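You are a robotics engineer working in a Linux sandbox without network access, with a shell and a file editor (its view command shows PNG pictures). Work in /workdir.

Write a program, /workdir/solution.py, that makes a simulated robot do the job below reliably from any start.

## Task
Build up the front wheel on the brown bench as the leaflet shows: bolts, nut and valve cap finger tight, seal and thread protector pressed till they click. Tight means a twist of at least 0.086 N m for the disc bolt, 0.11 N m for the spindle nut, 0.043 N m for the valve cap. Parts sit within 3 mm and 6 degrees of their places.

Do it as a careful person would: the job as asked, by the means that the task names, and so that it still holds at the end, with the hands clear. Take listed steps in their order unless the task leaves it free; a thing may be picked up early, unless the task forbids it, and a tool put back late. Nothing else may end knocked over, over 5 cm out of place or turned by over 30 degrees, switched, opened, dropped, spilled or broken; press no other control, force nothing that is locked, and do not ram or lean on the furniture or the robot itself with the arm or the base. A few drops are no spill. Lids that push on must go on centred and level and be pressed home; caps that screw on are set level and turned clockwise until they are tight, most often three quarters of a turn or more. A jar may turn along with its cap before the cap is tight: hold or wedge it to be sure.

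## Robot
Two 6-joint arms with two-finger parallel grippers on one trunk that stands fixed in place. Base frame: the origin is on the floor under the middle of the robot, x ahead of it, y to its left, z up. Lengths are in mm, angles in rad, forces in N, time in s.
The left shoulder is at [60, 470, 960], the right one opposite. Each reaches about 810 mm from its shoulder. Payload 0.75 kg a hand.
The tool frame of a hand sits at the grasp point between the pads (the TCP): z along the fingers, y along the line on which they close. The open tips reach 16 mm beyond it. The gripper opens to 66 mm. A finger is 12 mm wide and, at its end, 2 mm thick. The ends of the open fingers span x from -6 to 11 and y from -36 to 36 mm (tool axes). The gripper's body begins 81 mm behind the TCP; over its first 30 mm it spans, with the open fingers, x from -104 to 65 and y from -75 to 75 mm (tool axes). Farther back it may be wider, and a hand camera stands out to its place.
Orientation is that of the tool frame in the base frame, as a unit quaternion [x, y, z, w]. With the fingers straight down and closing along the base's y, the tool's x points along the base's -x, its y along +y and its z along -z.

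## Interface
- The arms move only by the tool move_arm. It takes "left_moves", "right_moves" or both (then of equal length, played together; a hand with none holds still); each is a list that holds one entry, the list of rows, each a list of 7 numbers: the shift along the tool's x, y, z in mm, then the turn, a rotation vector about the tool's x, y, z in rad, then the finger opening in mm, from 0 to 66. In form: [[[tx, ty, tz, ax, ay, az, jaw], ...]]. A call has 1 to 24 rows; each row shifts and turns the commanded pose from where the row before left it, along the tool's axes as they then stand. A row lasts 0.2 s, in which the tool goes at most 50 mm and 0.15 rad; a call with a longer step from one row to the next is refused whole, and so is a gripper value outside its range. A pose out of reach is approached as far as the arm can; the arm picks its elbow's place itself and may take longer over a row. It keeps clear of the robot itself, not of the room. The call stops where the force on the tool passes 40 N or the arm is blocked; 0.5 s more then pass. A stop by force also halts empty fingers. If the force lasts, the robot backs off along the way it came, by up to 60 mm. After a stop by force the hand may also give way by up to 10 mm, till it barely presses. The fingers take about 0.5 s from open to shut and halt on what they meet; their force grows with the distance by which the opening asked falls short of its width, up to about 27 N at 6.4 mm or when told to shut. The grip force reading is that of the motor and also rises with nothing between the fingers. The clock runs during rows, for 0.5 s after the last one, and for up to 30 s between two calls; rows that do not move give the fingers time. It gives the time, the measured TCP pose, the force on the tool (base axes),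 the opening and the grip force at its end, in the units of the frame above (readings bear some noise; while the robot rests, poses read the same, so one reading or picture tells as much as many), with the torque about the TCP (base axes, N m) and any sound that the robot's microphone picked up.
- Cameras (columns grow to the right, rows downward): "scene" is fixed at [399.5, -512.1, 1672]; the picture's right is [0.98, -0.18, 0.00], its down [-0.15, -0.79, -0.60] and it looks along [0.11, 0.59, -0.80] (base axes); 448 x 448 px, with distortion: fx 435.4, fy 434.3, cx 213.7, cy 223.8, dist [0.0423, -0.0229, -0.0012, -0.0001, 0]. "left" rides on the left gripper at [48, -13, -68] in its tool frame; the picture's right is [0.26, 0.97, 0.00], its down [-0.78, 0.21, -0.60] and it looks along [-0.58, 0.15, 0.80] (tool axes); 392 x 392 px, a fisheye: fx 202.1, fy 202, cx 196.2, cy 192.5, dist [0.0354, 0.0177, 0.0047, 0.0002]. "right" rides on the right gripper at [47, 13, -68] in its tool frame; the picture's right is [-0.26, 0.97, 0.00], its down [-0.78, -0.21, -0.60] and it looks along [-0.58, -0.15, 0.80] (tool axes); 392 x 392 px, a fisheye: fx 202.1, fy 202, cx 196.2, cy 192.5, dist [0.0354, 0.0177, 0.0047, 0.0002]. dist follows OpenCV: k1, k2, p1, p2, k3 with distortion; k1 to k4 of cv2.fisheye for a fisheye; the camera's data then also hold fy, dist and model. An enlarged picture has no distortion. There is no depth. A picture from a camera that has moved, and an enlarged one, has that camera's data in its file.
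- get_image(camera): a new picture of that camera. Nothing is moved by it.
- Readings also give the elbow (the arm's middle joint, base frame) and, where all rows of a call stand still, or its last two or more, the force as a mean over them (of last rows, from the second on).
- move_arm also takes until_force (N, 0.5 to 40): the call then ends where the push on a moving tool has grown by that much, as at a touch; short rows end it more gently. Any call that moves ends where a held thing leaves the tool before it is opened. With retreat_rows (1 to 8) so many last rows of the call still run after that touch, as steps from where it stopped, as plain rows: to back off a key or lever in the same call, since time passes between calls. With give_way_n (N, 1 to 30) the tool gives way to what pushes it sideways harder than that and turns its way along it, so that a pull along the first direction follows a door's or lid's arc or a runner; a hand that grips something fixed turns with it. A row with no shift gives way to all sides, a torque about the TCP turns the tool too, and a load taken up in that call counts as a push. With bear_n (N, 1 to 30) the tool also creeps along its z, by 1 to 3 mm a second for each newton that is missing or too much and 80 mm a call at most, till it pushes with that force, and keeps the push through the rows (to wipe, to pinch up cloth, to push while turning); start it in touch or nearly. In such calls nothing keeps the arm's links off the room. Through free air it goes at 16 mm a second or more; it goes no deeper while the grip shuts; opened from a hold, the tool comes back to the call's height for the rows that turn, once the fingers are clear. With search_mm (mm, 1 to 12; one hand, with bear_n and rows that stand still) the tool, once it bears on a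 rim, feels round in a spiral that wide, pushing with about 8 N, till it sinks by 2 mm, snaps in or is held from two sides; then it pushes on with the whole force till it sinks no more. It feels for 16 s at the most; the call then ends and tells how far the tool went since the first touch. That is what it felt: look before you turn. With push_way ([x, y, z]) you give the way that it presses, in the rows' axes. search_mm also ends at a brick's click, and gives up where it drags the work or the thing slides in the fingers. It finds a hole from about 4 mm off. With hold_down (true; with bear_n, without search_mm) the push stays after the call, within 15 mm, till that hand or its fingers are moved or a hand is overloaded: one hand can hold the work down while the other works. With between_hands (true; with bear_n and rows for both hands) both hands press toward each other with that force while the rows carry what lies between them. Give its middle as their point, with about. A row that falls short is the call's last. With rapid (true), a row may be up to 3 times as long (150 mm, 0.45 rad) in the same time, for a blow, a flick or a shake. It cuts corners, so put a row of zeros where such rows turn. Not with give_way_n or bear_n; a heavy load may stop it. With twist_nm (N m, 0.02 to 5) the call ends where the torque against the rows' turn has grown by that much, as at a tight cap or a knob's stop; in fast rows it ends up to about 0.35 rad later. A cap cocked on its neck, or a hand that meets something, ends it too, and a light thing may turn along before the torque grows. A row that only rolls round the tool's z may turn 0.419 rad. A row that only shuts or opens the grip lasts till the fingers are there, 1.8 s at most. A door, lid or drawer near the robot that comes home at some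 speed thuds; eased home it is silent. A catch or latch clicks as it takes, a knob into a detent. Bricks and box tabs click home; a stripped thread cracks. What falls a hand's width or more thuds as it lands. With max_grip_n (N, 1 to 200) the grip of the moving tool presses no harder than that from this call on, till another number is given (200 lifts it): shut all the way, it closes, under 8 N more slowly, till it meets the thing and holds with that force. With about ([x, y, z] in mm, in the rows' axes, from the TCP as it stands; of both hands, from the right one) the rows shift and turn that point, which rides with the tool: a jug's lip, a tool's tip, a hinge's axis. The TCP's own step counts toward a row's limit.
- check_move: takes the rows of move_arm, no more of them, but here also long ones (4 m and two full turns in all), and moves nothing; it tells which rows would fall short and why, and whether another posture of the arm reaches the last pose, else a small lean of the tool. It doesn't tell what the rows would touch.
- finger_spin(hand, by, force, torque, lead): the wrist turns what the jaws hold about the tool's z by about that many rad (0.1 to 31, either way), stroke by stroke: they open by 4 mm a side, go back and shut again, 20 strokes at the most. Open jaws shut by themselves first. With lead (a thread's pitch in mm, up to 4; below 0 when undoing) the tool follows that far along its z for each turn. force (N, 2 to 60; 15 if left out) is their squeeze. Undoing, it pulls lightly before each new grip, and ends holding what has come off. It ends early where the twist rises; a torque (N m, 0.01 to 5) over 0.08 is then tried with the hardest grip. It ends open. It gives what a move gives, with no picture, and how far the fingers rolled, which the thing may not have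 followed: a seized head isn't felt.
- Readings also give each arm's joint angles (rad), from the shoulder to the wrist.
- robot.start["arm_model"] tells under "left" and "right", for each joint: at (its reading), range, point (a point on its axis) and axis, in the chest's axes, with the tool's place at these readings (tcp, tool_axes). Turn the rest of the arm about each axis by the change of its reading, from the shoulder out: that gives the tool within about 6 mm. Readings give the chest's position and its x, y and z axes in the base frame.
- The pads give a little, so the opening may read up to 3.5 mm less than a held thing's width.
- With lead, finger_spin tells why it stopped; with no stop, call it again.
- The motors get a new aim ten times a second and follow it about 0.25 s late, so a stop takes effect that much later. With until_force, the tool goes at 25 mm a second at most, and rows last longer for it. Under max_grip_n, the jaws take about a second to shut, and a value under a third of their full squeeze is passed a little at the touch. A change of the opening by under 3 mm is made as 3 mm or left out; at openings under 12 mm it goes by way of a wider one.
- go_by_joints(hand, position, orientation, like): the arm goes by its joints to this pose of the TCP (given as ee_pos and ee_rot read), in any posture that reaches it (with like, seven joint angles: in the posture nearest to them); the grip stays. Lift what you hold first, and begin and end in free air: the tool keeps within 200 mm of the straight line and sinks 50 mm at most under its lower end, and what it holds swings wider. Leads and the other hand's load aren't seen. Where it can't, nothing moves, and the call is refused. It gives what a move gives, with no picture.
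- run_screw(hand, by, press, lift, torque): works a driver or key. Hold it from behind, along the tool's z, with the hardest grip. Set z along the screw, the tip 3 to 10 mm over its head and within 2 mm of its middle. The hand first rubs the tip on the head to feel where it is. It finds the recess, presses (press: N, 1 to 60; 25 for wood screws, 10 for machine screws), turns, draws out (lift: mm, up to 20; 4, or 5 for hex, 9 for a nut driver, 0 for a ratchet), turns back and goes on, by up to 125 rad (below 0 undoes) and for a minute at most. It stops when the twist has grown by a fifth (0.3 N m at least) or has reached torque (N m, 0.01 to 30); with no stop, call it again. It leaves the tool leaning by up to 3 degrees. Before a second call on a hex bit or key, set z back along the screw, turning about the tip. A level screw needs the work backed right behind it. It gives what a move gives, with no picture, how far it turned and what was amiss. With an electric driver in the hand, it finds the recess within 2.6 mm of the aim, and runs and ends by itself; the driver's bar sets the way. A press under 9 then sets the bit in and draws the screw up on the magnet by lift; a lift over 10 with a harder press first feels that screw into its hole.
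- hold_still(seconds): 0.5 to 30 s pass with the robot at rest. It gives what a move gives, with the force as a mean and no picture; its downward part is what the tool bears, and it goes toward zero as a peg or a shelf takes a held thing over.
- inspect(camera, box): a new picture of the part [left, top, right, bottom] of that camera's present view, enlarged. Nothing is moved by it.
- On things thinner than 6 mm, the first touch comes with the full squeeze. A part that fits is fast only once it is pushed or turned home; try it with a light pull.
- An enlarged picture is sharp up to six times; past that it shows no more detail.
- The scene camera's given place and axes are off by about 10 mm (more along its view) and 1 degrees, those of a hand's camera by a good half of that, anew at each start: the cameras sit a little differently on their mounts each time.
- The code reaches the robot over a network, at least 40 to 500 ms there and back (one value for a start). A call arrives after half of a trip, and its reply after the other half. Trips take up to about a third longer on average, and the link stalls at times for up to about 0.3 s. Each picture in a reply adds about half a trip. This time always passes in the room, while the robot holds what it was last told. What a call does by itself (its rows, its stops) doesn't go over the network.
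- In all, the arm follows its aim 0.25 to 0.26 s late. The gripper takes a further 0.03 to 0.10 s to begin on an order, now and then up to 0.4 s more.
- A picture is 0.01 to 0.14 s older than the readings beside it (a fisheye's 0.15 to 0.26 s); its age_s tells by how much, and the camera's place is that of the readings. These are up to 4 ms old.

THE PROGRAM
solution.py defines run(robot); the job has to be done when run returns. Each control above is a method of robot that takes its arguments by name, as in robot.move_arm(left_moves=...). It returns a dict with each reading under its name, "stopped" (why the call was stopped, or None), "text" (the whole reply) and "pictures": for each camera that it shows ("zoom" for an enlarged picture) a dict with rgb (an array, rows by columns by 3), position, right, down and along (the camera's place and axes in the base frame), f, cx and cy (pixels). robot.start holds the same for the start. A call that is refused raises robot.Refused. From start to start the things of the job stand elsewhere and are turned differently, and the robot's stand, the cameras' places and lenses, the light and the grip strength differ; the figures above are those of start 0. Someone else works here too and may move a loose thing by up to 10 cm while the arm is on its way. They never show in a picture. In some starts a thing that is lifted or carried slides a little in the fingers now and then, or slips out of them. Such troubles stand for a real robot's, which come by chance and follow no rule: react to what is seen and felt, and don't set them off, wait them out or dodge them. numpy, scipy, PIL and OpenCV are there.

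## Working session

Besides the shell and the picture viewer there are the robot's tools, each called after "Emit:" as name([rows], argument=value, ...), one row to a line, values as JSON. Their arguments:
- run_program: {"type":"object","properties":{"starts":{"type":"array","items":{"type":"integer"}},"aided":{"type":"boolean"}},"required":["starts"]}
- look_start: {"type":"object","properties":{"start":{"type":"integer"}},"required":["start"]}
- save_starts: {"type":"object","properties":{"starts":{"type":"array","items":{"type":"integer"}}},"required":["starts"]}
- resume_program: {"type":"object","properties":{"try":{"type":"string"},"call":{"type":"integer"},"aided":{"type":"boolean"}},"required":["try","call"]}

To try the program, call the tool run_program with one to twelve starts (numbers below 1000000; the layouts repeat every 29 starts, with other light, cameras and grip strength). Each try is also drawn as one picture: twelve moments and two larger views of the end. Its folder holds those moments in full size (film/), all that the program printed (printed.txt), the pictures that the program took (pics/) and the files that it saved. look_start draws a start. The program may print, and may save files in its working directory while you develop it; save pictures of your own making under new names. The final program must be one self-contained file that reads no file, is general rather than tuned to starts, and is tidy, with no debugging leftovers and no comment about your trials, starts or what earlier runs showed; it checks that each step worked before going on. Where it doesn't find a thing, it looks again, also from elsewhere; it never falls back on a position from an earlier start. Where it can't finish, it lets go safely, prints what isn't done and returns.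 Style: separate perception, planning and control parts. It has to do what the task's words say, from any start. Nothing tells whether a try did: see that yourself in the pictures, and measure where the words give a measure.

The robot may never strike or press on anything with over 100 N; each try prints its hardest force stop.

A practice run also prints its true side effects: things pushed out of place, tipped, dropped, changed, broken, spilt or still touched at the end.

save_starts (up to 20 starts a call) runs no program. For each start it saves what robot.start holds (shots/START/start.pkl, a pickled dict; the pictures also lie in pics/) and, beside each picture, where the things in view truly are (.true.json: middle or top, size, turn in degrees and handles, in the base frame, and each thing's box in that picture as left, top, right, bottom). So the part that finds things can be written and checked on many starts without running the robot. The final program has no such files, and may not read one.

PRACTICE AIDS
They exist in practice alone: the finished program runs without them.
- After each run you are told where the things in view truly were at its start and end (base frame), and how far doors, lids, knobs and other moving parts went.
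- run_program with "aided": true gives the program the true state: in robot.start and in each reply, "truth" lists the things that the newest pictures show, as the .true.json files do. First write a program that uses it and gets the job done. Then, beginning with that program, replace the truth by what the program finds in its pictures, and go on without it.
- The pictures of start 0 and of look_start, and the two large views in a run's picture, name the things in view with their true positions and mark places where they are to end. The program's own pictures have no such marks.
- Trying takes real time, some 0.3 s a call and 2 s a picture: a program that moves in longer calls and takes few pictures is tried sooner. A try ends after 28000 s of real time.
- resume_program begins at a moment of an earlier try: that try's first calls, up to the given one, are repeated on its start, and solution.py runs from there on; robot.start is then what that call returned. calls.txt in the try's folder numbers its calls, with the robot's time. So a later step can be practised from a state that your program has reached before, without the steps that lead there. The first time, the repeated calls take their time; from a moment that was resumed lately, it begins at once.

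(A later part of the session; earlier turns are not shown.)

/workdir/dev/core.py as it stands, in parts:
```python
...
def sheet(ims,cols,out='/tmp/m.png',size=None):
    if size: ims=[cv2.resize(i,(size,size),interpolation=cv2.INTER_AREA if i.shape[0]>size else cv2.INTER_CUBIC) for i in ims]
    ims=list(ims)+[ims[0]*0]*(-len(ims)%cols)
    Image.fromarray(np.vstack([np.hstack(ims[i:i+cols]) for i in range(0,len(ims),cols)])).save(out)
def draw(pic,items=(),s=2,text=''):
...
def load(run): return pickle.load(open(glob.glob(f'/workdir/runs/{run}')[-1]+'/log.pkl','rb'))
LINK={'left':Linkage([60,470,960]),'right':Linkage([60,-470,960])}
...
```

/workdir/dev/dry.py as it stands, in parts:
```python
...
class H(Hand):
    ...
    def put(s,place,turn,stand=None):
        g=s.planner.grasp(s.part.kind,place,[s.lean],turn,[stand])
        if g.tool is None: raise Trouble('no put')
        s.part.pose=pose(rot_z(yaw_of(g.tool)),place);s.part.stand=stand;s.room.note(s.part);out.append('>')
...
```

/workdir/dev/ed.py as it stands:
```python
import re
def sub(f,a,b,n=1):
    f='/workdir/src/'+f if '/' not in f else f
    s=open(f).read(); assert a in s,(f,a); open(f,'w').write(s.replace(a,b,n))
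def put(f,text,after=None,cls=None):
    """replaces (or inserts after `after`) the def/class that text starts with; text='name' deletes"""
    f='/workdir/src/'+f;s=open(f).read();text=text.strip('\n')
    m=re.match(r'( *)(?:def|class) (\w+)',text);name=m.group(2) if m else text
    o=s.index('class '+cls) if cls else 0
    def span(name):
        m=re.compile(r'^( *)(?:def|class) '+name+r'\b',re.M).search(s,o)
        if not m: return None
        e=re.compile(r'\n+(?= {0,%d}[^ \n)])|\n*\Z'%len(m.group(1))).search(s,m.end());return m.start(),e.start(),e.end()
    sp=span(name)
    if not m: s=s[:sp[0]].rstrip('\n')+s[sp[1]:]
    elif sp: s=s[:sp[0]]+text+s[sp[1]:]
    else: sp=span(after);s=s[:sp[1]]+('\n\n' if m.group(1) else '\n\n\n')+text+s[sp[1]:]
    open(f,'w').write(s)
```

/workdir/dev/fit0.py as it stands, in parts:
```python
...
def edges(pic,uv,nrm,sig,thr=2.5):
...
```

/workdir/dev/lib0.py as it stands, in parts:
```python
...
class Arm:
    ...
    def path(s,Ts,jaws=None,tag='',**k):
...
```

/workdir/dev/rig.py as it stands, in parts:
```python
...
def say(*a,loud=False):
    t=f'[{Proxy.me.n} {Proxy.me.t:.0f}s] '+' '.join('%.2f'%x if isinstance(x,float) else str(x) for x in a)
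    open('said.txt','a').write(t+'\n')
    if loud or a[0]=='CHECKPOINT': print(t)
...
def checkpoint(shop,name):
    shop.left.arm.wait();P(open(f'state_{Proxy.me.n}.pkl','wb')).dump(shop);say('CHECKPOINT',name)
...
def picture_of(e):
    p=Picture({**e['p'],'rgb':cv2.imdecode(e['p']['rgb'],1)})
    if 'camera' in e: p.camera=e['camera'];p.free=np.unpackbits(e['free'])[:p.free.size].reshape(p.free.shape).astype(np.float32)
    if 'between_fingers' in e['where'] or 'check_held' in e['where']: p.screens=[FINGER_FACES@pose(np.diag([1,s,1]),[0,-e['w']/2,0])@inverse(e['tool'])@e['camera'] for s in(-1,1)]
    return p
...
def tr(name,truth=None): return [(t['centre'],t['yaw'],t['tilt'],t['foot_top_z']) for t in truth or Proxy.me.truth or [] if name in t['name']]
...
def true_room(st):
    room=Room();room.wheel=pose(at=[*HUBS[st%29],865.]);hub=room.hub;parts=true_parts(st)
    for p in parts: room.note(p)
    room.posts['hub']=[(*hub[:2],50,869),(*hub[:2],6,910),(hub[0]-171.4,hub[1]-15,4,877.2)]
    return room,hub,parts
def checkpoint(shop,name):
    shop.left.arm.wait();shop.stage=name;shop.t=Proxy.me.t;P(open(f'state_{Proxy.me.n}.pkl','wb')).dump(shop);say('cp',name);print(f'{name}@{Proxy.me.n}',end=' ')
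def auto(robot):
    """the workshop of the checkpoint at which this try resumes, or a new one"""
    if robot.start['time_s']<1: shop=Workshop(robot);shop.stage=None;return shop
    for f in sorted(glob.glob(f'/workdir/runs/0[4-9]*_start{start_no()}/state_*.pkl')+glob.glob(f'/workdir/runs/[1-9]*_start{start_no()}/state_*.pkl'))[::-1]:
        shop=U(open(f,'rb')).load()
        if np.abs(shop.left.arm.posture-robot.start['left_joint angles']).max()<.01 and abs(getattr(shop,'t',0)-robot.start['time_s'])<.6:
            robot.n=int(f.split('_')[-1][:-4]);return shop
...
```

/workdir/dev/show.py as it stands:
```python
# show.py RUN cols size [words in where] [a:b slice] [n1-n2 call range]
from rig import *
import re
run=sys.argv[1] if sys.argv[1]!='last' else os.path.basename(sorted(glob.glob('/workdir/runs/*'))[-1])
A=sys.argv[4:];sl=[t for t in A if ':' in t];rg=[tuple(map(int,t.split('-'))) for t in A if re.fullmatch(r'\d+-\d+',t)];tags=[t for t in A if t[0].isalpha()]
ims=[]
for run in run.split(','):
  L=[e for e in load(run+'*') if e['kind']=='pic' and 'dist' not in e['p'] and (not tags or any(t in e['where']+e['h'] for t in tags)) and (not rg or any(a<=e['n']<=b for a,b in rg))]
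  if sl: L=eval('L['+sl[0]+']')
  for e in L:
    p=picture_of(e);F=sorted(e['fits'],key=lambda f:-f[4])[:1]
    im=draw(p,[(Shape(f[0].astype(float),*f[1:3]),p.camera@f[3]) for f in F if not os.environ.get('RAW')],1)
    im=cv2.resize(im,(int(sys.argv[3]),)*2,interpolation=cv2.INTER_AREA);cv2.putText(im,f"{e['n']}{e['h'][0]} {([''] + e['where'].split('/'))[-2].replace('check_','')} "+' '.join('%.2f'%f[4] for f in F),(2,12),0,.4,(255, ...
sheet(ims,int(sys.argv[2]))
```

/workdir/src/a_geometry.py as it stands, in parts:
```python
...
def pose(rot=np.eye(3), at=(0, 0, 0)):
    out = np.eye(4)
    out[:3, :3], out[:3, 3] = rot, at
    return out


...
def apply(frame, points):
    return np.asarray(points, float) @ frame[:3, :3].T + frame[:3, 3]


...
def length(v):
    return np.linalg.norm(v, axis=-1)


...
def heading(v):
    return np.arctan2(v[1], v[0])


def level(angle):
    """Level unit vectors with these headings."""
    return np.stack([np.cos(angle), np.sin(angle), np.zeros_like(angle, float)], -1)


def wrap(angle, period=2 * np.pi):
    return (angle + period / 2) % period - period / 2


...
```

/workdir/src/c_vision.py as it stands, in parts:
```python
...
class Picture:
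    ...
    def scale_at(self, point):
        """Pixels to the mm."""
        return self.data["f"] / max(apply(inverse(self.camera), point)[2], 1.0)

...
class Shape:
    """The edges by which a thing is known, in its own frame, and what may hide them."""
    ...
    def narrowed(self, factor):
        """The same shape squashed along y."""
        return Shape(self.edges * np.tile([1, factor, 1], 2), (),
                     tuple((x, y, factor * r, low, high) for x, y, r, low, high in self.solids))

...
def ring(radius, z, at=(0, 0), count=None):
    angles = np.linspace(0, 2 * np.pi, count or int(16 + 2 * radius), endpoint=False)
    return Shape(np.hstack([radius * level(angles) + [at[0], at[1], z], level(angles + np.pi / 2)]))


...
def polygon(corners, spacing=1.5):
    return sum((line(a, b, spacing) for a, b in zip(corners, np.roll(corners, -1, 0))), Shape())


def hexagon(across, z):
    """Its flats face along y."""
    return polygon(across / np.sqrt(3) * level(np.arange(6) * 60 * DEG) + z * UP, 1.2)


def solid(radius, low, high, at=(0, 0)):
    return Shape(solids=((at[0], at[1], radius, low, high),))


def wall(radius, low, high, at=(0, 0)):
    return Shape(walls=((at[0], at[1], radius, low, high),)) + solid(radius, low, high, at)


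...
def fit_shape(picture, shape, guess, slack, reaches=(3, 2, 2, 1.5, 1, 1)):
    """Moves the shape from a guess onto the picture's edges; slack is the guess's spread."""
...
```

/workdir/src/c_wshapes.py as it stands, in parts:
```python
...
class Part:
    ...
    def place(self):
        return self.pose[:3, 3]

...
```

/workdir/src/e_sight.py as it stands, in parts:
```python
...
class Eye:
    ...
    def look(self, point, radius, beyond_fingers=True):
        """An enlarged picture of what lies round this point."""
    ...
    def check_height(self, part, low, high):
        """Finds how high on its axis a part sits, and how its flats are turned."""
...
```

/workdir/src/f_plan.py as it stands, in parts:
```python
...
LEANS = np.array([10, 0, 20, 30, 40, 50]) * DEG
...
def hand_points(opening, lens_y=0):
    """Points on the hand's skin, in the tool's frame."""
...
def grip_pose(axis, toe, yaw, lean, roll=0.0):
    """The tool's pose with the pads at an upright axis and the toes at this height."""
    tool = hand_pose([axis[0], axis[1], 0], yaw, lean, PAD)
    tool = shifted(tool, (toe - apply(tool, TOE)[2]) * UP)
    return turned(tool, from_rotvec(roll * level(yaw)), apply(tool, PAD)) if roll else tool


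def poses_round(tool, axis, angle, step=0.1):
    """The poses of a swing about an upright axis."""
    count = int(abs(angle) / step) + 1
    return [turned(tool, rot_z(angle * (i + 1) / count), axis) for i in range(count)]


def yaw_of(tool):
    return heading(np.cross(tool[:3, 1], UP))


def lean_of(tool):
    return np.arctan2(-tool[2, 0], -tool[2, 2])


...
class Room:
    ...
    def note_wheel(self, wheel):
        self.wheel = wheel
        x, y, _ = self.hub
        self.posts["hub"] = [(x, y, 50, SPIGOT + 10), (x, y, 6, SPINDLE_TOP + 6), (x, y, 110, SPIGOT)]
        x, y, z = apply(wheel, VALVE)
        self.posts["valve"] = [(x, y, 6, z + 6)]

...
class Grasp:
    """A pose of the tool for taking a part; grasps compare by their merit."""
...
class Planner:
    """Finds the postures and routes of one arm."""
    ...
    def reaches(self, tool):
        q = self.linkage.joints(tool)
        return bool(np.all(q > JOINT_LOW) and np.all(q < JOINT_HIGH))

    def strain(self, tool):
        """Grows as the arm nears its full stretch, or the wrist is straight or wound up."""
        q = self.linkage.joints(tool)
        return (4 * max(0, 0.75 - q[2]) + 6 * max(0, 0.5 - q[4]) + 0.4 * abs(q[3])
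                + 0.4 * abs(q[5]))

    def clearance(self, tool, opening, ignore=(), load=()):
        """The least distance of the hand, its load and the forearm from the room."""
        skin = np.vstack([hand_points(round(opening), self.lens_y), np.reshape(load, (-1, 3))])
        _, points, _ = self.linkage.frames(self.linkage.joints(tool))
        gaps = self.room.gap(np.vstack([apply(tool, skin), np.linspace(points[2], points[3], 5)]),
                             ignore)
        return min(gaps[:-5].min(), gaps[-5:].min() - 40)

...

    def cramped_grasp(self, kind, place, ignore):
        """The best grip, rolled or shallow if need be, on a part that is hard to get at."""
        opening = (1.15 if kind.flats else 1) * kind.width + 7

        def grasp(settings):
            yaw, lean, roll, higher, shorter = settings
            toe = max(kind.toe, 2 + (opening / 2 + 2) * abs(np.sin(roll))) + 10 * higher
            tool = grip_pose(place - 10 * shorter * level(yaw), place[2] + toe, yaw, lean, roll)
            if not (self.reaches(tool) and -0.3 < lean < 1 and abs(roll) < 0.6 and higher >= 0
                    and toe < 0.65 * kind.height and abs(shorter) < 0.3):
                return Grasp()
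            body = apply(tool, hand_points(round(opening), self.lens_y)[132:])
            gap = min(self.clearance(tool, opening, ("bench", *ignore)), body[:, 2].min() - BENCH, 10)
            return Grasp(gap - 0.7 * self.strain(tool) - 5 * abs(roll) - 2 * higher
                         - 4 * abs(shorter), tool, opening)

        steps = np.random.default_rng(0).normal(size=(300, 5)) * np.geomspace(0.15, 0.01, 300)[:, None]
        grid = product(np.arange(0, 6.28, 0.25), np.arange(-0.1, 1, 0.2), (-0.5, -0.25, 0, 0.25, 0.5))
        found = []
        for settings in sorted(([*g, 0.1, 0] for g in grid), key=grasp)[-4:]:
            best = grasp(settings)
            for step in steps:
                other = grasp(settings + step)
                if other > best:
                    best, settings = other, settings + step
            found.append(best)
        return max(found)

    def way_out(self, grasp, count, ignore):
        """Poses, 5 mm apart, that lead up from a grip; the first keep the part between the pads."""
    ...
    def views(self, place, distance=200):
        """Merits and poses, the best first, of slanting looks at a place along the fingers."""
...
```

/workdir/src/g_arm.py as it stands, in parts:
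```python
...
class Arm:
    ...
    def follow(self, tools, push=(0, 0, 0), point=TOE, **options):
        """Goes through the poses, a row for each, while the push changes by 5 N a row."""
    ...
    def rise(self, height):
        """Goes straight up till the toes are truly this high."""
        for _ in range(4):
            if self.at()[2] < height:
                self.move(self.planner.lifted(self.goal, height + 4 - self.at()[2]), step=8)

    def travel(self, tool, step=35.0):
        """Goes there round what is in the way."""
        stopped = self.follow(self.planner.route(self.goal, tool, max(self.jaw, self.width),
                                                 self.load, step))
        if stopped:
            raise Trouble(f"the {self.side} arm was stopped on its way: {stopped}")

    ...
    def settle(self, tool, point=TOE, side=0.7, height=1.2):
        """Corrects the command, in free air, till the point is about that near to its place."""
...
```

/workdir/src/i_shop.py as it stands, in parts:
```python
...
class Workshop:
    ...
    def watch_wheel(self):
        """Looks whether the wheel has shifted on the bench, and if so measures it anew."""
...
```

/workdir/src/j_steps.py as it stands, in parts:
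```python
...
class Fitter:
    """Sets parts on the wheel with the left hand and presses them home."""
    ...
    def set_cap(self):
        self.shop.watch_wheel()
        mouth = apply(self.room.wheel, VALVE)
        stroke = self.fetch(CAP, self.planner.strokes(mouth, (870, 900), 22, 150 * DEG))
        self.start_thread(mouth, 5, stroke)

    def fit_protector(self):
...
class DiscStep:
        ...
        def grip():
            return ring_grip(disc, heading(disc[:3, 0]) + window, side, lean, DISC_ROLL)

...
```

View /tmp/m.png

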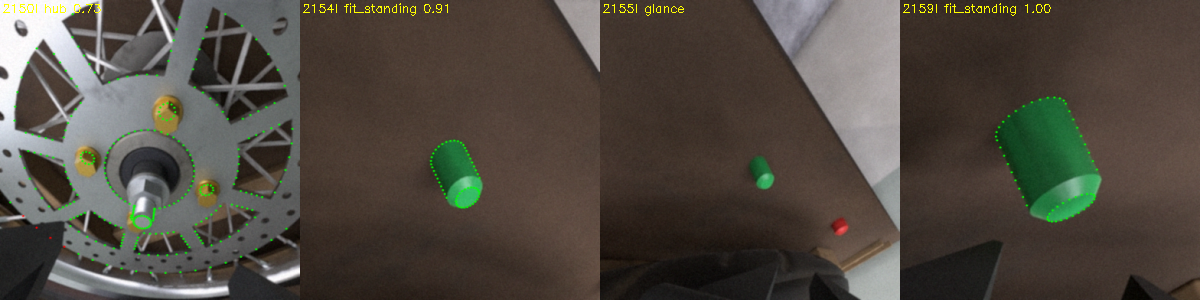

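```bash
cd /workdir/dev
python3 - <<'EOF'
from ed import *
put('f_plan.py','''
def bite_of(tool, kind, place):
    """How far an upright part could stand to either side before the pads would squeeze it out."""
    rim = polygon(np.array([(-9, 0, -4), (-2, 0, 16), (9, 0, 16), (16, 0, -4)]), 0.5).edges[:, :3]
    bites = []
    for side in (-0.5, 0.5):
        pad = apply(tool, rim + [0, side * kind.width, 0]) - place
        ahead = pad[pad[:, 2] < 0.8 * kind.height] @ level(yaw_of(tool))
        bites.append(min(ahead.max(initial=-20), -ahead.min(initial=20)))
    return min(bites) + 0.1 * kind.width
''',after='hold_of')
put('f_plan.py','''
    def cramped_grasp(self, kind, place, ignore):
        """The best grip, rolled or shallow if need be, on a part that is hard to get at."""
        opening = (1.15 if kind.flats else 1) * kind.width + 7

        def grasp(settings):
            yaw, lean, roll, higher, shorter = settings
            toe = max(kind.toe, 2 + (opening / 2 + 2) * abs(np.sin(roll))) + 10 * higher
            tool = grip_pose(place - 10 * shorter * level(yaw), place[2] + toe, yaw, lean, roll)
            if not (self.reaches(tool) and -0.3 < lean < 1 and abs(roll) < 0.6 and higher >= 0):
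                return Grasp()
            body = apply(tool, hand_points(round(opening), self.lens_y)[132:])
            gap = min(self.clearance(tool, opening, ("bench", *ignore)), body[:, 2].min() - BENCH)
            return Grasp(np.interp(gap, [-100, 3, 10], [-100, 3, 6]) - 0.5 * self.strain(tool)
                         + np.interp(bite_of(tool, kind, place), [-20, 2.5, 5], [-45, 0, 2])
                         - 4 * abs(roll) - higher, tool, opening)

        steps = np.random.default_rng(0).normal(size=(300, 5)) * np.geomspace(0.15, 0.01, 300)[:, None]
        grid = product(np.arange(0, 6.28, 0.25), np.arange(-0.1, 1, 0.2), (-0.5, -0.25, 0, 0.25, 0.5))
        found = []
        for settings in sorted(([*g, 0.1, 0] for g in grid), key=grasp)[-4:]:
            best = grasp(settings)
            for step in steps:
                other = grasp(settings + step)
                if other > best:
                    best, settings = other, settings + step
            found.append(best)
        return max(found)
''')
EOF
cat dry.py; cat > cramp.py <<'EOF'
from rig import *
for st in map(int,sys.argv[1:]):
    room,hub,parts=true_room(st);room.note_wheel(room.wheel)
    for p in parts:
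        if KIT[p.kind].rest: continue
        P={s:Planner(LINK[s],room) for s in LINK}
        if all(P[s].grasp(p.kind,p.place,LEANS,heading(p.pose[:3,0]),(p,)).tool is None for s in P):
            g,s=max((P[s].cramped_grasp(p.kind,p.place,(p,)),s) for s in P)
            t=g.tool
            print(st,p.kind.name,s,'R%.0f'%length((p.place-hub)[:2]),'merit %.1f gap %.1f bite %.1f lean %.0f roll %.0f toe %.1f strain %.1f'%(g.merit,P[s].clearance(t,g.opening,('bench',p)),bite_of(t,p.kind,p.place),lean_of(t)/DEG,np.arcsin(t[2,1])/DEG,apply(t,TOE)[2]-740,P[s].strain(t)))
EOF
(python3 cramp.py 1 5 6 9 12 13 15 > /tmp/a.txt &  python3 cramp.py 19 21 22 25 26 27 > /tmp/b.txt; wait); cat /tmp/a.txt /tmp/b.txt
```

```text
# offline check of all plans for every layout
from rig import *
class H(Hand):
    def __init__(s,side,room): s.planner=Planner(LINK[side],room);s.room=room;s.side=side
    def park(s): pass
    def hover(s,part,leans): assert s.grasp_for(part,leans).tool is not None,'hover'
    def see(s,*a): pass
    def take(s,part,leans=None):
        g=s.grasp_for(part,leans)
        if g.tool is None: raise Trouble('no grasp '+part.kind.name)
        s.part,s.hold=part,hold_of(g.tool,part);out.append(f'{s.side[0].upper()}{s.lean/DEG:.0f}'+(f'({g.merit:.0f})' if g.merit<36 else ''));del s.room.posts[part]
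    def glance_ahead(s,p): pass
    def put(s,place,turn,stand=None):
        g=s.planner.grasp(s.part.kind,place,[s.lean],turn,[stand])
        if g.tool is None: raise Trouble('no put')
        s.part.pose=pose(rot_z(yaw_of(g.tool)),place);s.part.stand=stand;s.room.note(s.part);out.append('>')
for st in map(int,sys.argv[1:]):
    room,hub,parts=true_room(st);w=Workshop.__new__(Workshop);w.room=room;room.note_wheel(room.wheel);w.parts=parts;w.disc=None;w.left,w.right=w.hands=[H(s,room) for s in LINK];w.note_parts();out=[]
    P=w.left.planner
    for k,ang in((TUBE,0),(BEARING,50),(SEAL,20),(BOLT,60),(BOLT,60),(BOLT,60),(BOLT,60),(COLLAR,0),(WASHER,0),(NUT,60),(CAP,120),(PROTECTOR,0)):
        s=P.strokes(apply(room.wheel,VALVE) if k is CAP else hub,(862,925+k.toe),k.width+9,ang*DEG);out.append(' '+k.name.split()[-1][:3]+':')
        try: p=w.part(k);parts.remove(p);parts.insert(0,p);w.fetch(k,[x.lean for x in s[:4] if x.merit>s[0].merit-.1])
        except Trouble as e: out.append('!!'+str(e))
        if p in parts: parts.remove(p)
    print(st,''.join(out),round(time.process_time()))
1 spindle nut left R271 merit 4.7 gap 4.4 bite 5.3 lean 47 roll 3 toe 3.1 strain 1.2
5 thread protector left R281 merit 6.7 gap 10.5 bite 5.1 lean 38 roll -4 toe 4.1 strain 2.1
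6 thread protector left R306 merit 6.0 gap 9.5 bite 5.0 lean 30 roll -13 toe 5.6 strain 1.8
6 valve cap left R295 merit 3.1 gap 1.9 bite 7.4 lean 17 roll 0 toe 6.6 strain 0.9
9 spindle nut left R267 merit 5.6 gap 7.1 bite 5.2 lean 55 roll -5 toe 3.5 strain 1.7
12 spindle nut right R260 merit 4.8 gap 4.2 bite 5.2 lean 55 roll -0 toe 2.1 strain 1.3
13 spindle nut left R280 merit 7.4 gap 10.2 bite 6.2 lean 40 roll 0 toe 2.1 strain 1.1
19 spindle nut left R266 merit 6.3 gap 7.9 bite 5.0 lean 53 roll 0 toe 2.4 strain 1.6
21 spindle nut right R260 merit 4.7 gap 3.6 bite 5.0 lean 53 roll 0 toe 2.1 strain 1.1
22 spindle nut left R284 merit 6.0 gap 7.1 bite 6.1 lean 35 roll 2 toe 2.5 strain 1.2
25 spindle nut left R304 merit 6.5 gap 7.8 bite 5.0 lean 12 roll 2 toe 2.6 strain 0.8
26 thread protector left R305 merit 6.7 gap 10.2 bite 6.5 lean 31 roll -5 toe 4.2 strain 1.8
26 valve cap left R297 merit 1.4 gap 0.7 bite 6.4 lean 15 roll 12 toe 5.0 strain 0.8
27 spindle nut left R233 merit -14.5 gap -15.8 bite 5.2 lean 57 roll -0 toe 2.2 strain 1.3
```

```bash
cd /workdir/dev && cat > ../solution.py <<'EOF'
import sys; sys.path.insert(0,'/workdir/dev')
from rig import *
@guarded
def run(robot):
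    shop=auto(robot);F=Fitter(shop);arm=F.arm
    def go(part,stroke,seat,pitch,twist,N,**o):
        kind=part.kind;stops=0
        for i in range(N):
            if i%3==0 or stops:
                F.eye.check_height(part,part.place[2]-4,part.place[2]+4);say('z',part.place[2],tr(kind.name))
            tool = grip_pose(part.place, max(part.place[2],seat) + kind.toe + 1, stroke.first, stroke.lean)
            arm.settle(tool, PAD, side=1.5, height=1.2)
            arm.grip(0,**o);w=arm.width;t0=arm.torque
            s=arm.follow(poses_round(tool, part.place, stroke.last - stroke.first, 0.1),twist_nm=twist)
            say('stroke',w,arm.width,yaw_of(arm.tool)/DEG,t0,arm.torque,s)
            if s: stops+=1
            arm.grip(1.15 * kind.width + 8)
            arm.follow(poses_round(arm.goal, part.place, wrap(stroke.first - yaw_of(arm.goal), 7), 0.14))
            part.pose[2, 3] = max(seat, part.place[2] - pitch * (stroke.first-stroke.last) / (2 * np.pi))
            if stops>=4: break
    v=apply(F.room.wheel,VALVE)
    for _,tool in F.planner.views(v,150)[:9:3]:
        arm.jaw=66;arm.travel(tool);F.eye.look(v-8*UP,25)
    F.set_cap()
    checkpoint(shop,'setcap')
    part,stroke=shop.threaded
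    go(part,stroke,860,0.8,0.06,30,max_grip_n=20)
    arm.rise(930);arm.grip(66,max_grip_n=200)
    checkpoint(shop,'cap')
    F.fit_protector()
    shop.watch_wheel();say(tr('protector'))
EOF
```

```text
(no output)
```

Emit:
resume_program(try="057_start6", call=2144, aided=true)

```text
start 6: the program ran to its end; ended at 3926 s after 327 calls; force stops 0; side effects: none; picture: runs/058_start6/film.png
truly, at the start (base frame, mm): long distance tube middle [470.0, -223.0, 770.0], turned 148.0 degrees; ball bearing middle [420.0, -159.0, 746.0], turned 71.0 degrees; brake disc middle [352.0, 667.0, 758.0], turned -84.0 degrees; short collar middle [620.0, -208.0, 751.0], turned -56.0 degrees; spindle washer middle [260.0, -59.0, 755.0], turned -85.0 degrees; dust seal middle [405.0, -87.0, 744.0], turned 180.0 degrees; disc bolt middle [255.0, -227.0, 758.0], turned -88.0 degrees; disc bolt middle [295.0, -226.0, 758.0], turned -88.0 degrees; disc bolt middle [335.0, -225.0, 758.0], turned -88.0 degrees; disc bolt middle [375.0, -224.0, 758.0], turned -88.0 degrees; spindle nut middle [355.0, -68.0, 745.0], turned -102.0 degrees; thread protector middle [273.0, 350.0, 748.0], turned -121.0 degrees; valve cap middle [265.0, 175.0, 748.0], turned -121.0 degrees; bolt block middle [315.0, -225.0, 750.0], turned -88.0 degrees; washer peg middle [260.0, -59.0, 749.0], turned -85.0 degrees; red plug middle [426.0, -378.0, 746.0], turned -90.0 degrees
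truly, at the end (base frame, mm): brake disc middle [555.0, 229.0, 867.0], turned 180.0 degrees; short collar middle [555.0, 230.0, 873.0], turned 28.0 degrees; spindle washer middle [556.0, 230.0, 885.0], turned -54.0 degrees; dust seal middle [555.0, 230.0, 866.0], turned -69.0 degrees; disc bolt middle [583.0, 258.0, 866.0], turned 98.0 degrees; disc bolt middle [527.0, 258.0, 866.0], turned -92.0 degrees; disc bolt middle [583.0, 202.0, 866.0], turned 40.0 degrees; disc bolt middle [527.0, 202.0, 866.0], turned -82.0 degrees; spindle nut middle [555.0, 230.0, 892.0], turned -176.0 degrees; thread protector middle [555.0, 230.0, 908.0], turned -104.0 degrees; valve cap middle [384.0, 215.0, 876.0], turned -119.0 degrees; bench wheel middle [555.0, 230.0, 826.0], turned -90.0 degrees; leaflet middle [794.0, 230.0, 1033.0], turned -90.0 degrees; green plug middle [426.0, -476.0, 746.0], turned -90.0 degrees; green lead middle [329.0, -499.0, 743.0]; red plug middle [426.0, -424.0, 746.0], turned -90.0 degrees
setcap@2230 cap@2376 [2471 3926s] watch_wheel:63 < run:31 Trouble("the wheel's hub isn't to be seen")
```

```bash
cd /workdir/dev && cut -c1-170 ../runs/058_start6/said.txt | tail -60; python3 show.py 058_start6 5 260 0:15
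```

```text
[2236 3492s] stroke 11.10 11.10 -113.79 [-0.11 -0.15 -0.09] [-0.2  -0.26  0.07] None
[2243 3509s] stroke 11.10 11.30 -113.74 [0.23 0.25 0.08] [-0.1  -0.31  0.03] None
[2250 3526s] stroke 11.10 11.10 -113.51 [-0.21 -0.24 -0.15] [-0.13 -0.25  0.05] None
[2254 3532s] height valve cap [  0.25  -0.61 870.31] -0.00 0.95 1.00
[2254 3532s] z 869.84 [([384.0, 215.0, 878.0], 17.0, 0, [870.0, 885.0])]
[2259 3544s] stroke 11.10 11.10 -113.51 [-0.23 -0.21 -0.09] [-0.2  -0.21  0.11] None
[2266 3561s] stroke 11.10 11.10 -113.79 [ 0.13 -0.05 -0.05] [-0.03 -0.17  0.03] None
[2273 3579s] stroke 11.10 11.10 -113.94 [ 0.07  0.01 -0.05] [-0.06 -0.29 -0.01] None
[2277 3586s] height valve cap [  0.17  -0.6  869.46] 0.00 0.93 1.00
[2277 3586s] z 868.98 [([384.0, 215.0, 877.0], -54.0, 0, [869.0, 884.0])]
[2282 3600s] stroke 11.10 11.30 -113.10 [ 0.28  0.12 -0.02] [-0.11 -0.35  0.11] None
[2289 3619s] >> go stopped in row 3 (left hand): the torque grew by the amount asked; the commanded 
[2290 3620s] stroke 11.10 11.30 -110.20 [ 0.03  0.03 -0.04] [-0.07 -0.24  0.04] stopped in row 3 (left hand): the torque grew by the amount asked; the commanded pose is n
[2294 3627s] height valve cap [  0.11  -0.63 869.01] -0.00 0.93 1.00
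[2294 3627s] z 868.46 [([384.0, 215.0, 876.0], -119.0, 0, [869.0, 884.0])]
[2299 3640s] stroke 11.10 11.30 -113.10 [-0.23 -0.14 -0.06] [-0.16 -0.36  0.04] None
[2303 3647s] height valve cap [  0.13  -0.55 869.5 ] -0.00 0.95 1.00
[2303 3647s] z 869.01 [([384.0, 215.0, 876.0], -119.0, 0, [869.0, 884.0])]
[2308 3661s] stroke 11.10 11.30 -113.24 [-0.16 -0.22 -0.11] [-0.06 -0.29  0.12] None
[2312 3668s] height valve cap [ -0.09  -0.42 869.33] 0.00 0.95 1.00
[2312 3668s] z 868.82 [([384.0, 215.0, 876.0], -119.0, 0, [869.0, 884.0])]
[2317 3682s] stroke 11.10 11.30 -113.07 [0.2  0.07 0.  ] [-0.14 -0.32  0.07] None
[2321 3689s] height valve cap [  0.17  -0.48 869.35] 0.00 0.95 1.00
[2321 3689s] z 868.99 [([384.0, 215.0, 876.0], -119.0, 0, [869.0, 884.0])]
[2326 3704s] stroke 11.10 11.30 -113.10 [-0.07 -0.09 -0.15] [-0.04 -0.29  0.09] None
[2330 3710s] height valve cap [ -0.03  -0.81 869.57] -0.00 0.93 1.00
[2330 3710s] z 868.70 [([384.0, 215.0, 876.0], -119.0, 0, [869.0, 884.0])]
[2335 3724s] stroke 11.10 11.30 -113.34 [ 0.18  0.01 -0.1 ] [-0.01 -0.27  0.1 ] None
[2339 3731s] height valve cap [ -0.15  -0.6  869.53] -0.00 0.95 1.00
[2339 3731s] z 868.80 [([384.0, 215.0, 876.0], -119.0, 0, [869.0, 884.0])]
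[2343 3737s] >> go stopped in row 6 (left hand): the torque grew by the amount asked; the commanded 
[2344 3738s] stroke 11.10 11.10 15.71 [-0.09 -0.21 -0.14] [-0.15 -0.31 -0.09] stopped in row 6 (left hand): the torque grew by the amount asked; the commanded pose is now
[2348 3741s] height valve cap [  0.27  -0.46 869.24] 0.00 0.95 1.00
[2348 3741s] z 868.96 [([384.0, 215.0, 877.0], -119.0, 0, [869.0, 884.0])]
[2353 3754s] stroke 11.10 11.30 -113.34 [0.21 0.12 0.  ] [-0.04 -0.23  0.07] None
[2357 3761s] height valve cap [  0.24  -0.75 869.08] 0.00 0.93 1.00
[2357 3761s] z 868.50 [([384.0, 215.0, 876.0], -119.0, 0, [869.0, 884.0])]
[2361 3767s] >> go stopped in row 6 (left hand): the torque grew by the amount asked; the commanded 
[2362 3768s] stroke 11.10 11.10 15.24 [-0.06 -0.18 -0.16] [0.34 0.12 0.08] stopped in row 6 (left hand): the torque grew by the amount asked; the commanded pose is now th
[2366 3772s] height valve cap [  0.34  -0.47 868.97] 0.00 0.95 1.00
[2366 3772s] z 868.82 [([384.0, 215.0, 876.0], -119.0, 0, [869.0, 884.0])]
[2370 3778s] >> go stopped in row 6 (left hand): the torque grew by the amount asked; the commanded 
[2371 3779s] stroke 11.10 11.10 15.34 [-0.09 -0.11 -0.11] [-0.15 -0.3  -0.1 ] stopped in row 6 (left hand): the torque grew by the amount asked; the commanded pose is now
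[2376 3786s] cp cap
[2382 3794s] wheel [ 0.07 -0.29  0.  ] 0.01 0.73
[2405 3846s] hold thread protector 17.80 None
[2412 3854s] put thread protector [ 1.83 -3.52  2.48]
[2437 3883s] fetched thread protector 19.95
[2440 3890s] hold thread protector 17.80 [ 0.18 -0.28 -0.21  0.04 -0.19  0.  ]
[2447 3896s] try [0. 0. 0.] [-0.23  0.19 -1.82]
[2450 3899s] hold thread protector 17.80 [-0.33  0.11  0.03 -0.05 -0.32 -0.  ]
[2450 3899s] in [ 0.26 -0.31 -3.14]
[2451 3900s] push 6 [ -0.19   0.3  905.8 ] [-2.2  2.2  2.1] 17.80
[2452 3902s] push 10 [ -0.08   0.31 900.95] [ 8.3 -3.4  6.4] 17.80
[2453 3903s] push 14 [  0.33   0.27 900.57] [ 7.4 -3.6 21.1] 17.80
[2454 3905s] >> fit_protector/twist None snap
[2454 3905s] push 18 [  0.94   0.31 899.27] [ 2.3  0.2 21.6] 17.80
[2457 3908s] hold thread protector 17.80 [ 0.09  0.08  0.33  0.02  0.38 -0.  ]
[2471 3926s] watch_wheel:63 < run:31 Trouble("the wheel's hub isn't to be seen")
[2471 3926s] end; cpu 55
```

View /tmp/m.png

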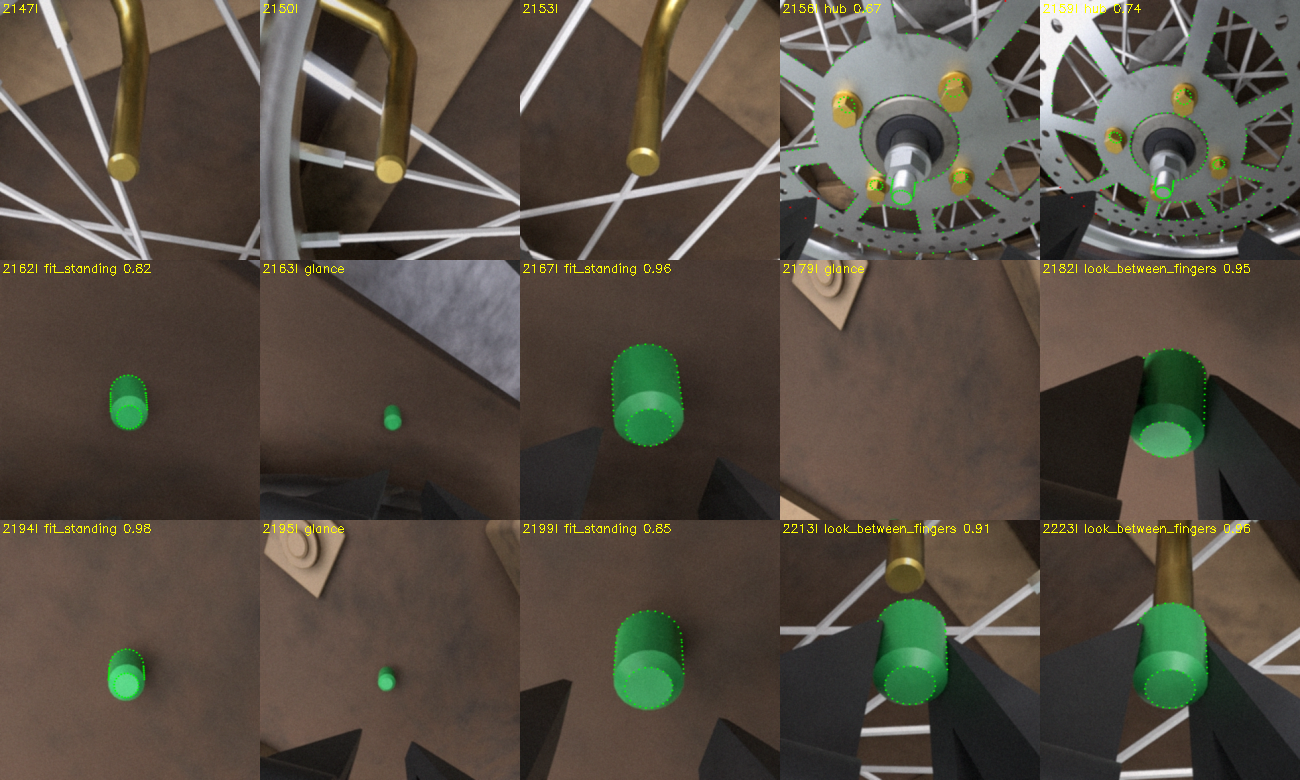

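```bash
cd /workdir/dev
head -22 ../runs/058_start6/said.txt | cut -c1-120; cat held2.py; python3 - <<'EOF'
from rig import *
ims=[]
for run in ['056_start0','056_start6','056_start11','053_start0','053_start15']:
    for e in load(run):
        if e['kind']=='pic' and 'check_held' in e['where'] and 'seal' in e['where']:
            p=picture_of(e);f=e['fits'][-1]
            im=draw(p,[(Shape(f[0].astype(float),*f[1:3]),e['tool']@e['hold'])],1,'%s %d w%.1f %.2f'%(run[-2:],e['n'],e['w'],f[4]));ims.append((255*(im/255)**.6).astype(np.uint8))
print(len(ims));sheet(ims[:15],5,size=280)
EOF
```

```text
[2159 3362s] wheel [ 0.21 -0.36  0.  ] -0.00 0.74
[2182 3414s] hold valve cap 11.10 [ 0.69 -0.01  1.39  0.77 -0.86 -0.  ]
[2189 3422s] put valve cap [ 1.38 -3.08  0.33]
[2210 3448s] fetched valve cap 9.78
[2213 3455s] hold valve cap 10.80 [-0.51  0.04 -0.1   0.05  0.33 -0.  ]
[2220 3461s] try [0. 0. 0.] [ 0.26 -0.2  -2.94]
[2223 3464s] hold valve cap 10.80 [ 0.    0.32  0.37 -0.03  0.3  -0.  ]
[2223 3464s] in [ 0.48 -0.54 -3.71]
[2225 3471s] started [ 1.24 -1.25 -6.54] 10.80
[2230 3481s] cp setcap
[2231 3481s] height valve cap [ -0.02  -0.52 871.23] 0.00 0.95 1.00
[2231 3481s] z 870.70 [([384.0, 215.0, 879.0], 94.0, 0, [871.0, 886.0])]
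[2236 3492s] stroke 11.10 11.10 -113.79 [-0.11 -0.15 -0.09] [-0.2  -0.26  0.07] None
[2243 3509s] stroke 11.10 11.30 -113.74 [0.23 0.25 0.08] [-0.1  -0.31  0.03] None
[2250 3526s] stroke 11.10 11.10 -113.51 [-0.21 -0.24 -0.15] [-0.13 -0.25  0.05] None
[2254 3532s] height valve cap [  0.25  -0.61 870.31] -0.00 0.95 1.00
[2254 3532s] z 869.84 [([384.0, 215.0, 878.0], 17.0, 0, [870.0, 885.0])]
[2259 3544s] stroke 11.10 11.10 -113.51 [-0.23 -0.21 -0.09] [-0.2  -0.21  0.11] None
[2266 3561s] stroke 11.10 11.10 -113.79 [ 0.13 -0.05 -0.05] [-0.03 -0.17  0.03] None
[2273 3579s] stroke 11.10 11.10 -113.94 [ 0.07  0.01 -0.05] [-0.06 -0.29 -0.01] None
[2277 3586s] height valve cap [  0.17  -0.6  869.46] 0.00 0.93 1.00
[2277 3586s] z 868.98 [([384.0, 215.0, 877.0], -54.0, 0, [869.0, 884.0])]
from rig import *
ims=[]
for run in [os.path.basename(r) for a in sys.argv[1:] for r in sorted(glob.glob(f'/workdir/runs/{a}*'))]:
  for e in load(run):
    if e['kind']=='pic' and 'hold' in e and 'see_hold/check_held' in e['where']:
        f=e['fits'][0];sh=Shape(f[0].astype(float),*f[1:3]);p=picture_of(e);T=e['tool']
        a=fit_shape(p,sh,T@e['hold'],IN_HAND/8);b=core._fh(p,sh,T,e['hold']) if hasattr(core,'_fh') else fit_held(p,sh,T,e['hold'])
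        print(run,e['n'],'%.2f %.2f %.2f'%(f[4],a.support,b.support),twist_between(T@e['hold'],b.pose)/[1,1,1,DEG,DEG,DEG]);ims.append(draw(p,[(sh,b.pose)],1,str(e['n'])))
sheet(ims[-12:],4,size=300)
30
```

View /tmp/m.png

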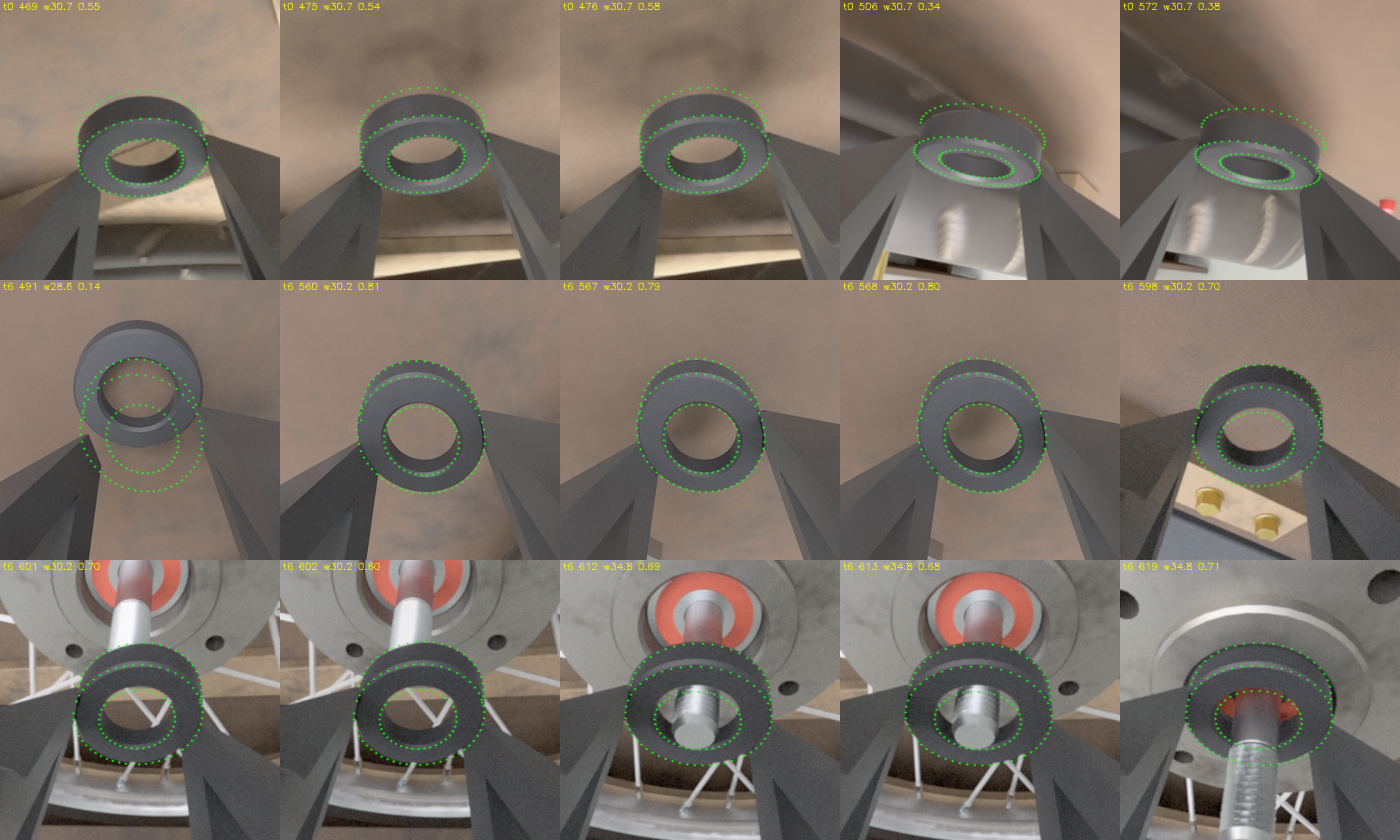

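```bash
cd /workdir/dev && cat > shp.py <<'EOF'
from rig import *
def collect(kind,runs):
    out=[];n0=len(kind.shape.edges);n1=n0+len(kind.underside.edges)
    for run in runs:
        for e in load(run):
            if e['kind']=='pic' and e['fits'] and any(w in e['where'] for w in('check_held','take/see','check_height')):
                f=e['fits'][-1]
                if len(f[0]) in(n0,n1) and np.allclose(f[0][:n0,2],kind.shape.edges[:,2],atol=.01) and f[4]>.3:
                    p=picture_of(e)
                    if p.scale_at((p.camera@f[3])[:3,3])>3: out.append((p,p.camera@f[3],'check_held' in e['where'],e['w']))
    return out
def score(kind,sh,D):
    r=[]
    for p,P,held,w in D:
        s=sh.narrowed(min(1,(w+1.6)/kind.width)) if held and kind.squeeze else sh
        r.append(fit_shape(p,s,P,[1,1,1,.02,.02,.05],(3,2,1,1)))
    return r
def tune(kind,mk,x,D):
    x=np.array(x,float);f=lambda x:np.mean([r.support for r in score(kind,mk(*x),D)]);b=f(x)
    print(kind.name,len(D),'old %.2f start %.2f'%(np.mean([r.support for r in score(kind,kind.shape,D)]),b))
    for st in(.4,.4,.2):
        for i in range(len(x)):
            for s in(-st,st):
                y=x.copy();y[i]+=s;v=f(y)
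                if v>b: b,x=v,y;break
    R=score(kind,mk(*x),D);print(x,'%.2f'%b,'min %.2f'%min(r.support for r in R))
    o=np.argsort([r.support for r in R]);o=o[[0,len(o)//4,len(o)//2,-1]]
    return [draw(D[i][0],[(mk(*x).narrowed(min(1,(D[i][3]+1.6)/kind.width)) if D[i][2] and kind.squeeze else mk(*x),R[i].pose)],1,'%.2f'%R[i].support)[50:-50,50:-50] for i in o]
if __name__=='__main__':
  runs=['056_start0','056_start6','056_start11','056_start15','057_start6','058_start6'];ims=[]
  ims+=tune(SEAL,lambda a,b,c,d,e,g:ring(a,b)+ring(c,b)+ring(d,e)+ring(d,g)+solid(d,g,e),[17.4,7.8,10.9,18.3,6.8,.6],collect(SEAL,runs)[::2])
  ims+=tune(BEARING,lambda a,b,c,d,e,g:ring(a,12)+ring(b,12)+ring(c,12)+ring(d,12)+ring(e,g)+wall(e,g,11.5),[6.1,9.5,15.5,18,18.5,.5],collect(BEARING,runs)[::2])
  ims+=tune(NUT,lambda a,b,c,d,e:hexagon(a,b)+ring(c,10)+hexagon(d,e)+solid(9.4,e,b),[19,10,6.2,19,.4],collect(NUT,runs))
  ims+=tune(WASHER,lambda a,b,c:ring(a,2.5)+ring(b,2.5)+ring(a,c)+solid(a,c,2.5),[13,6.4,0],collect(WASHER,runs))
  sheet(ims,8,size=190)
EOF
time python3 shp.py
```

```text
dust seal 17 old 0.69 start 0.71
[17.4  7.8 11.7 18.3  7.2  1. ] 0.85 min 0.72
ball bearing 13 old 0.91 start 0.88
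[ 6.1  9.5 15.5 17.8 18.5  0.7] 0.93 min 0.81
spindle nut 13 old 0.68 start 0.68
[18.8 10.   6.2 19.   0.2] 0.68 min 0.31
washer 5 old 0.82 start 0.82
[13.   6.4  0. ] 0.82 min 0.66
real	0m16.784s
user	0m16.257s
sys	0m0.433s
```

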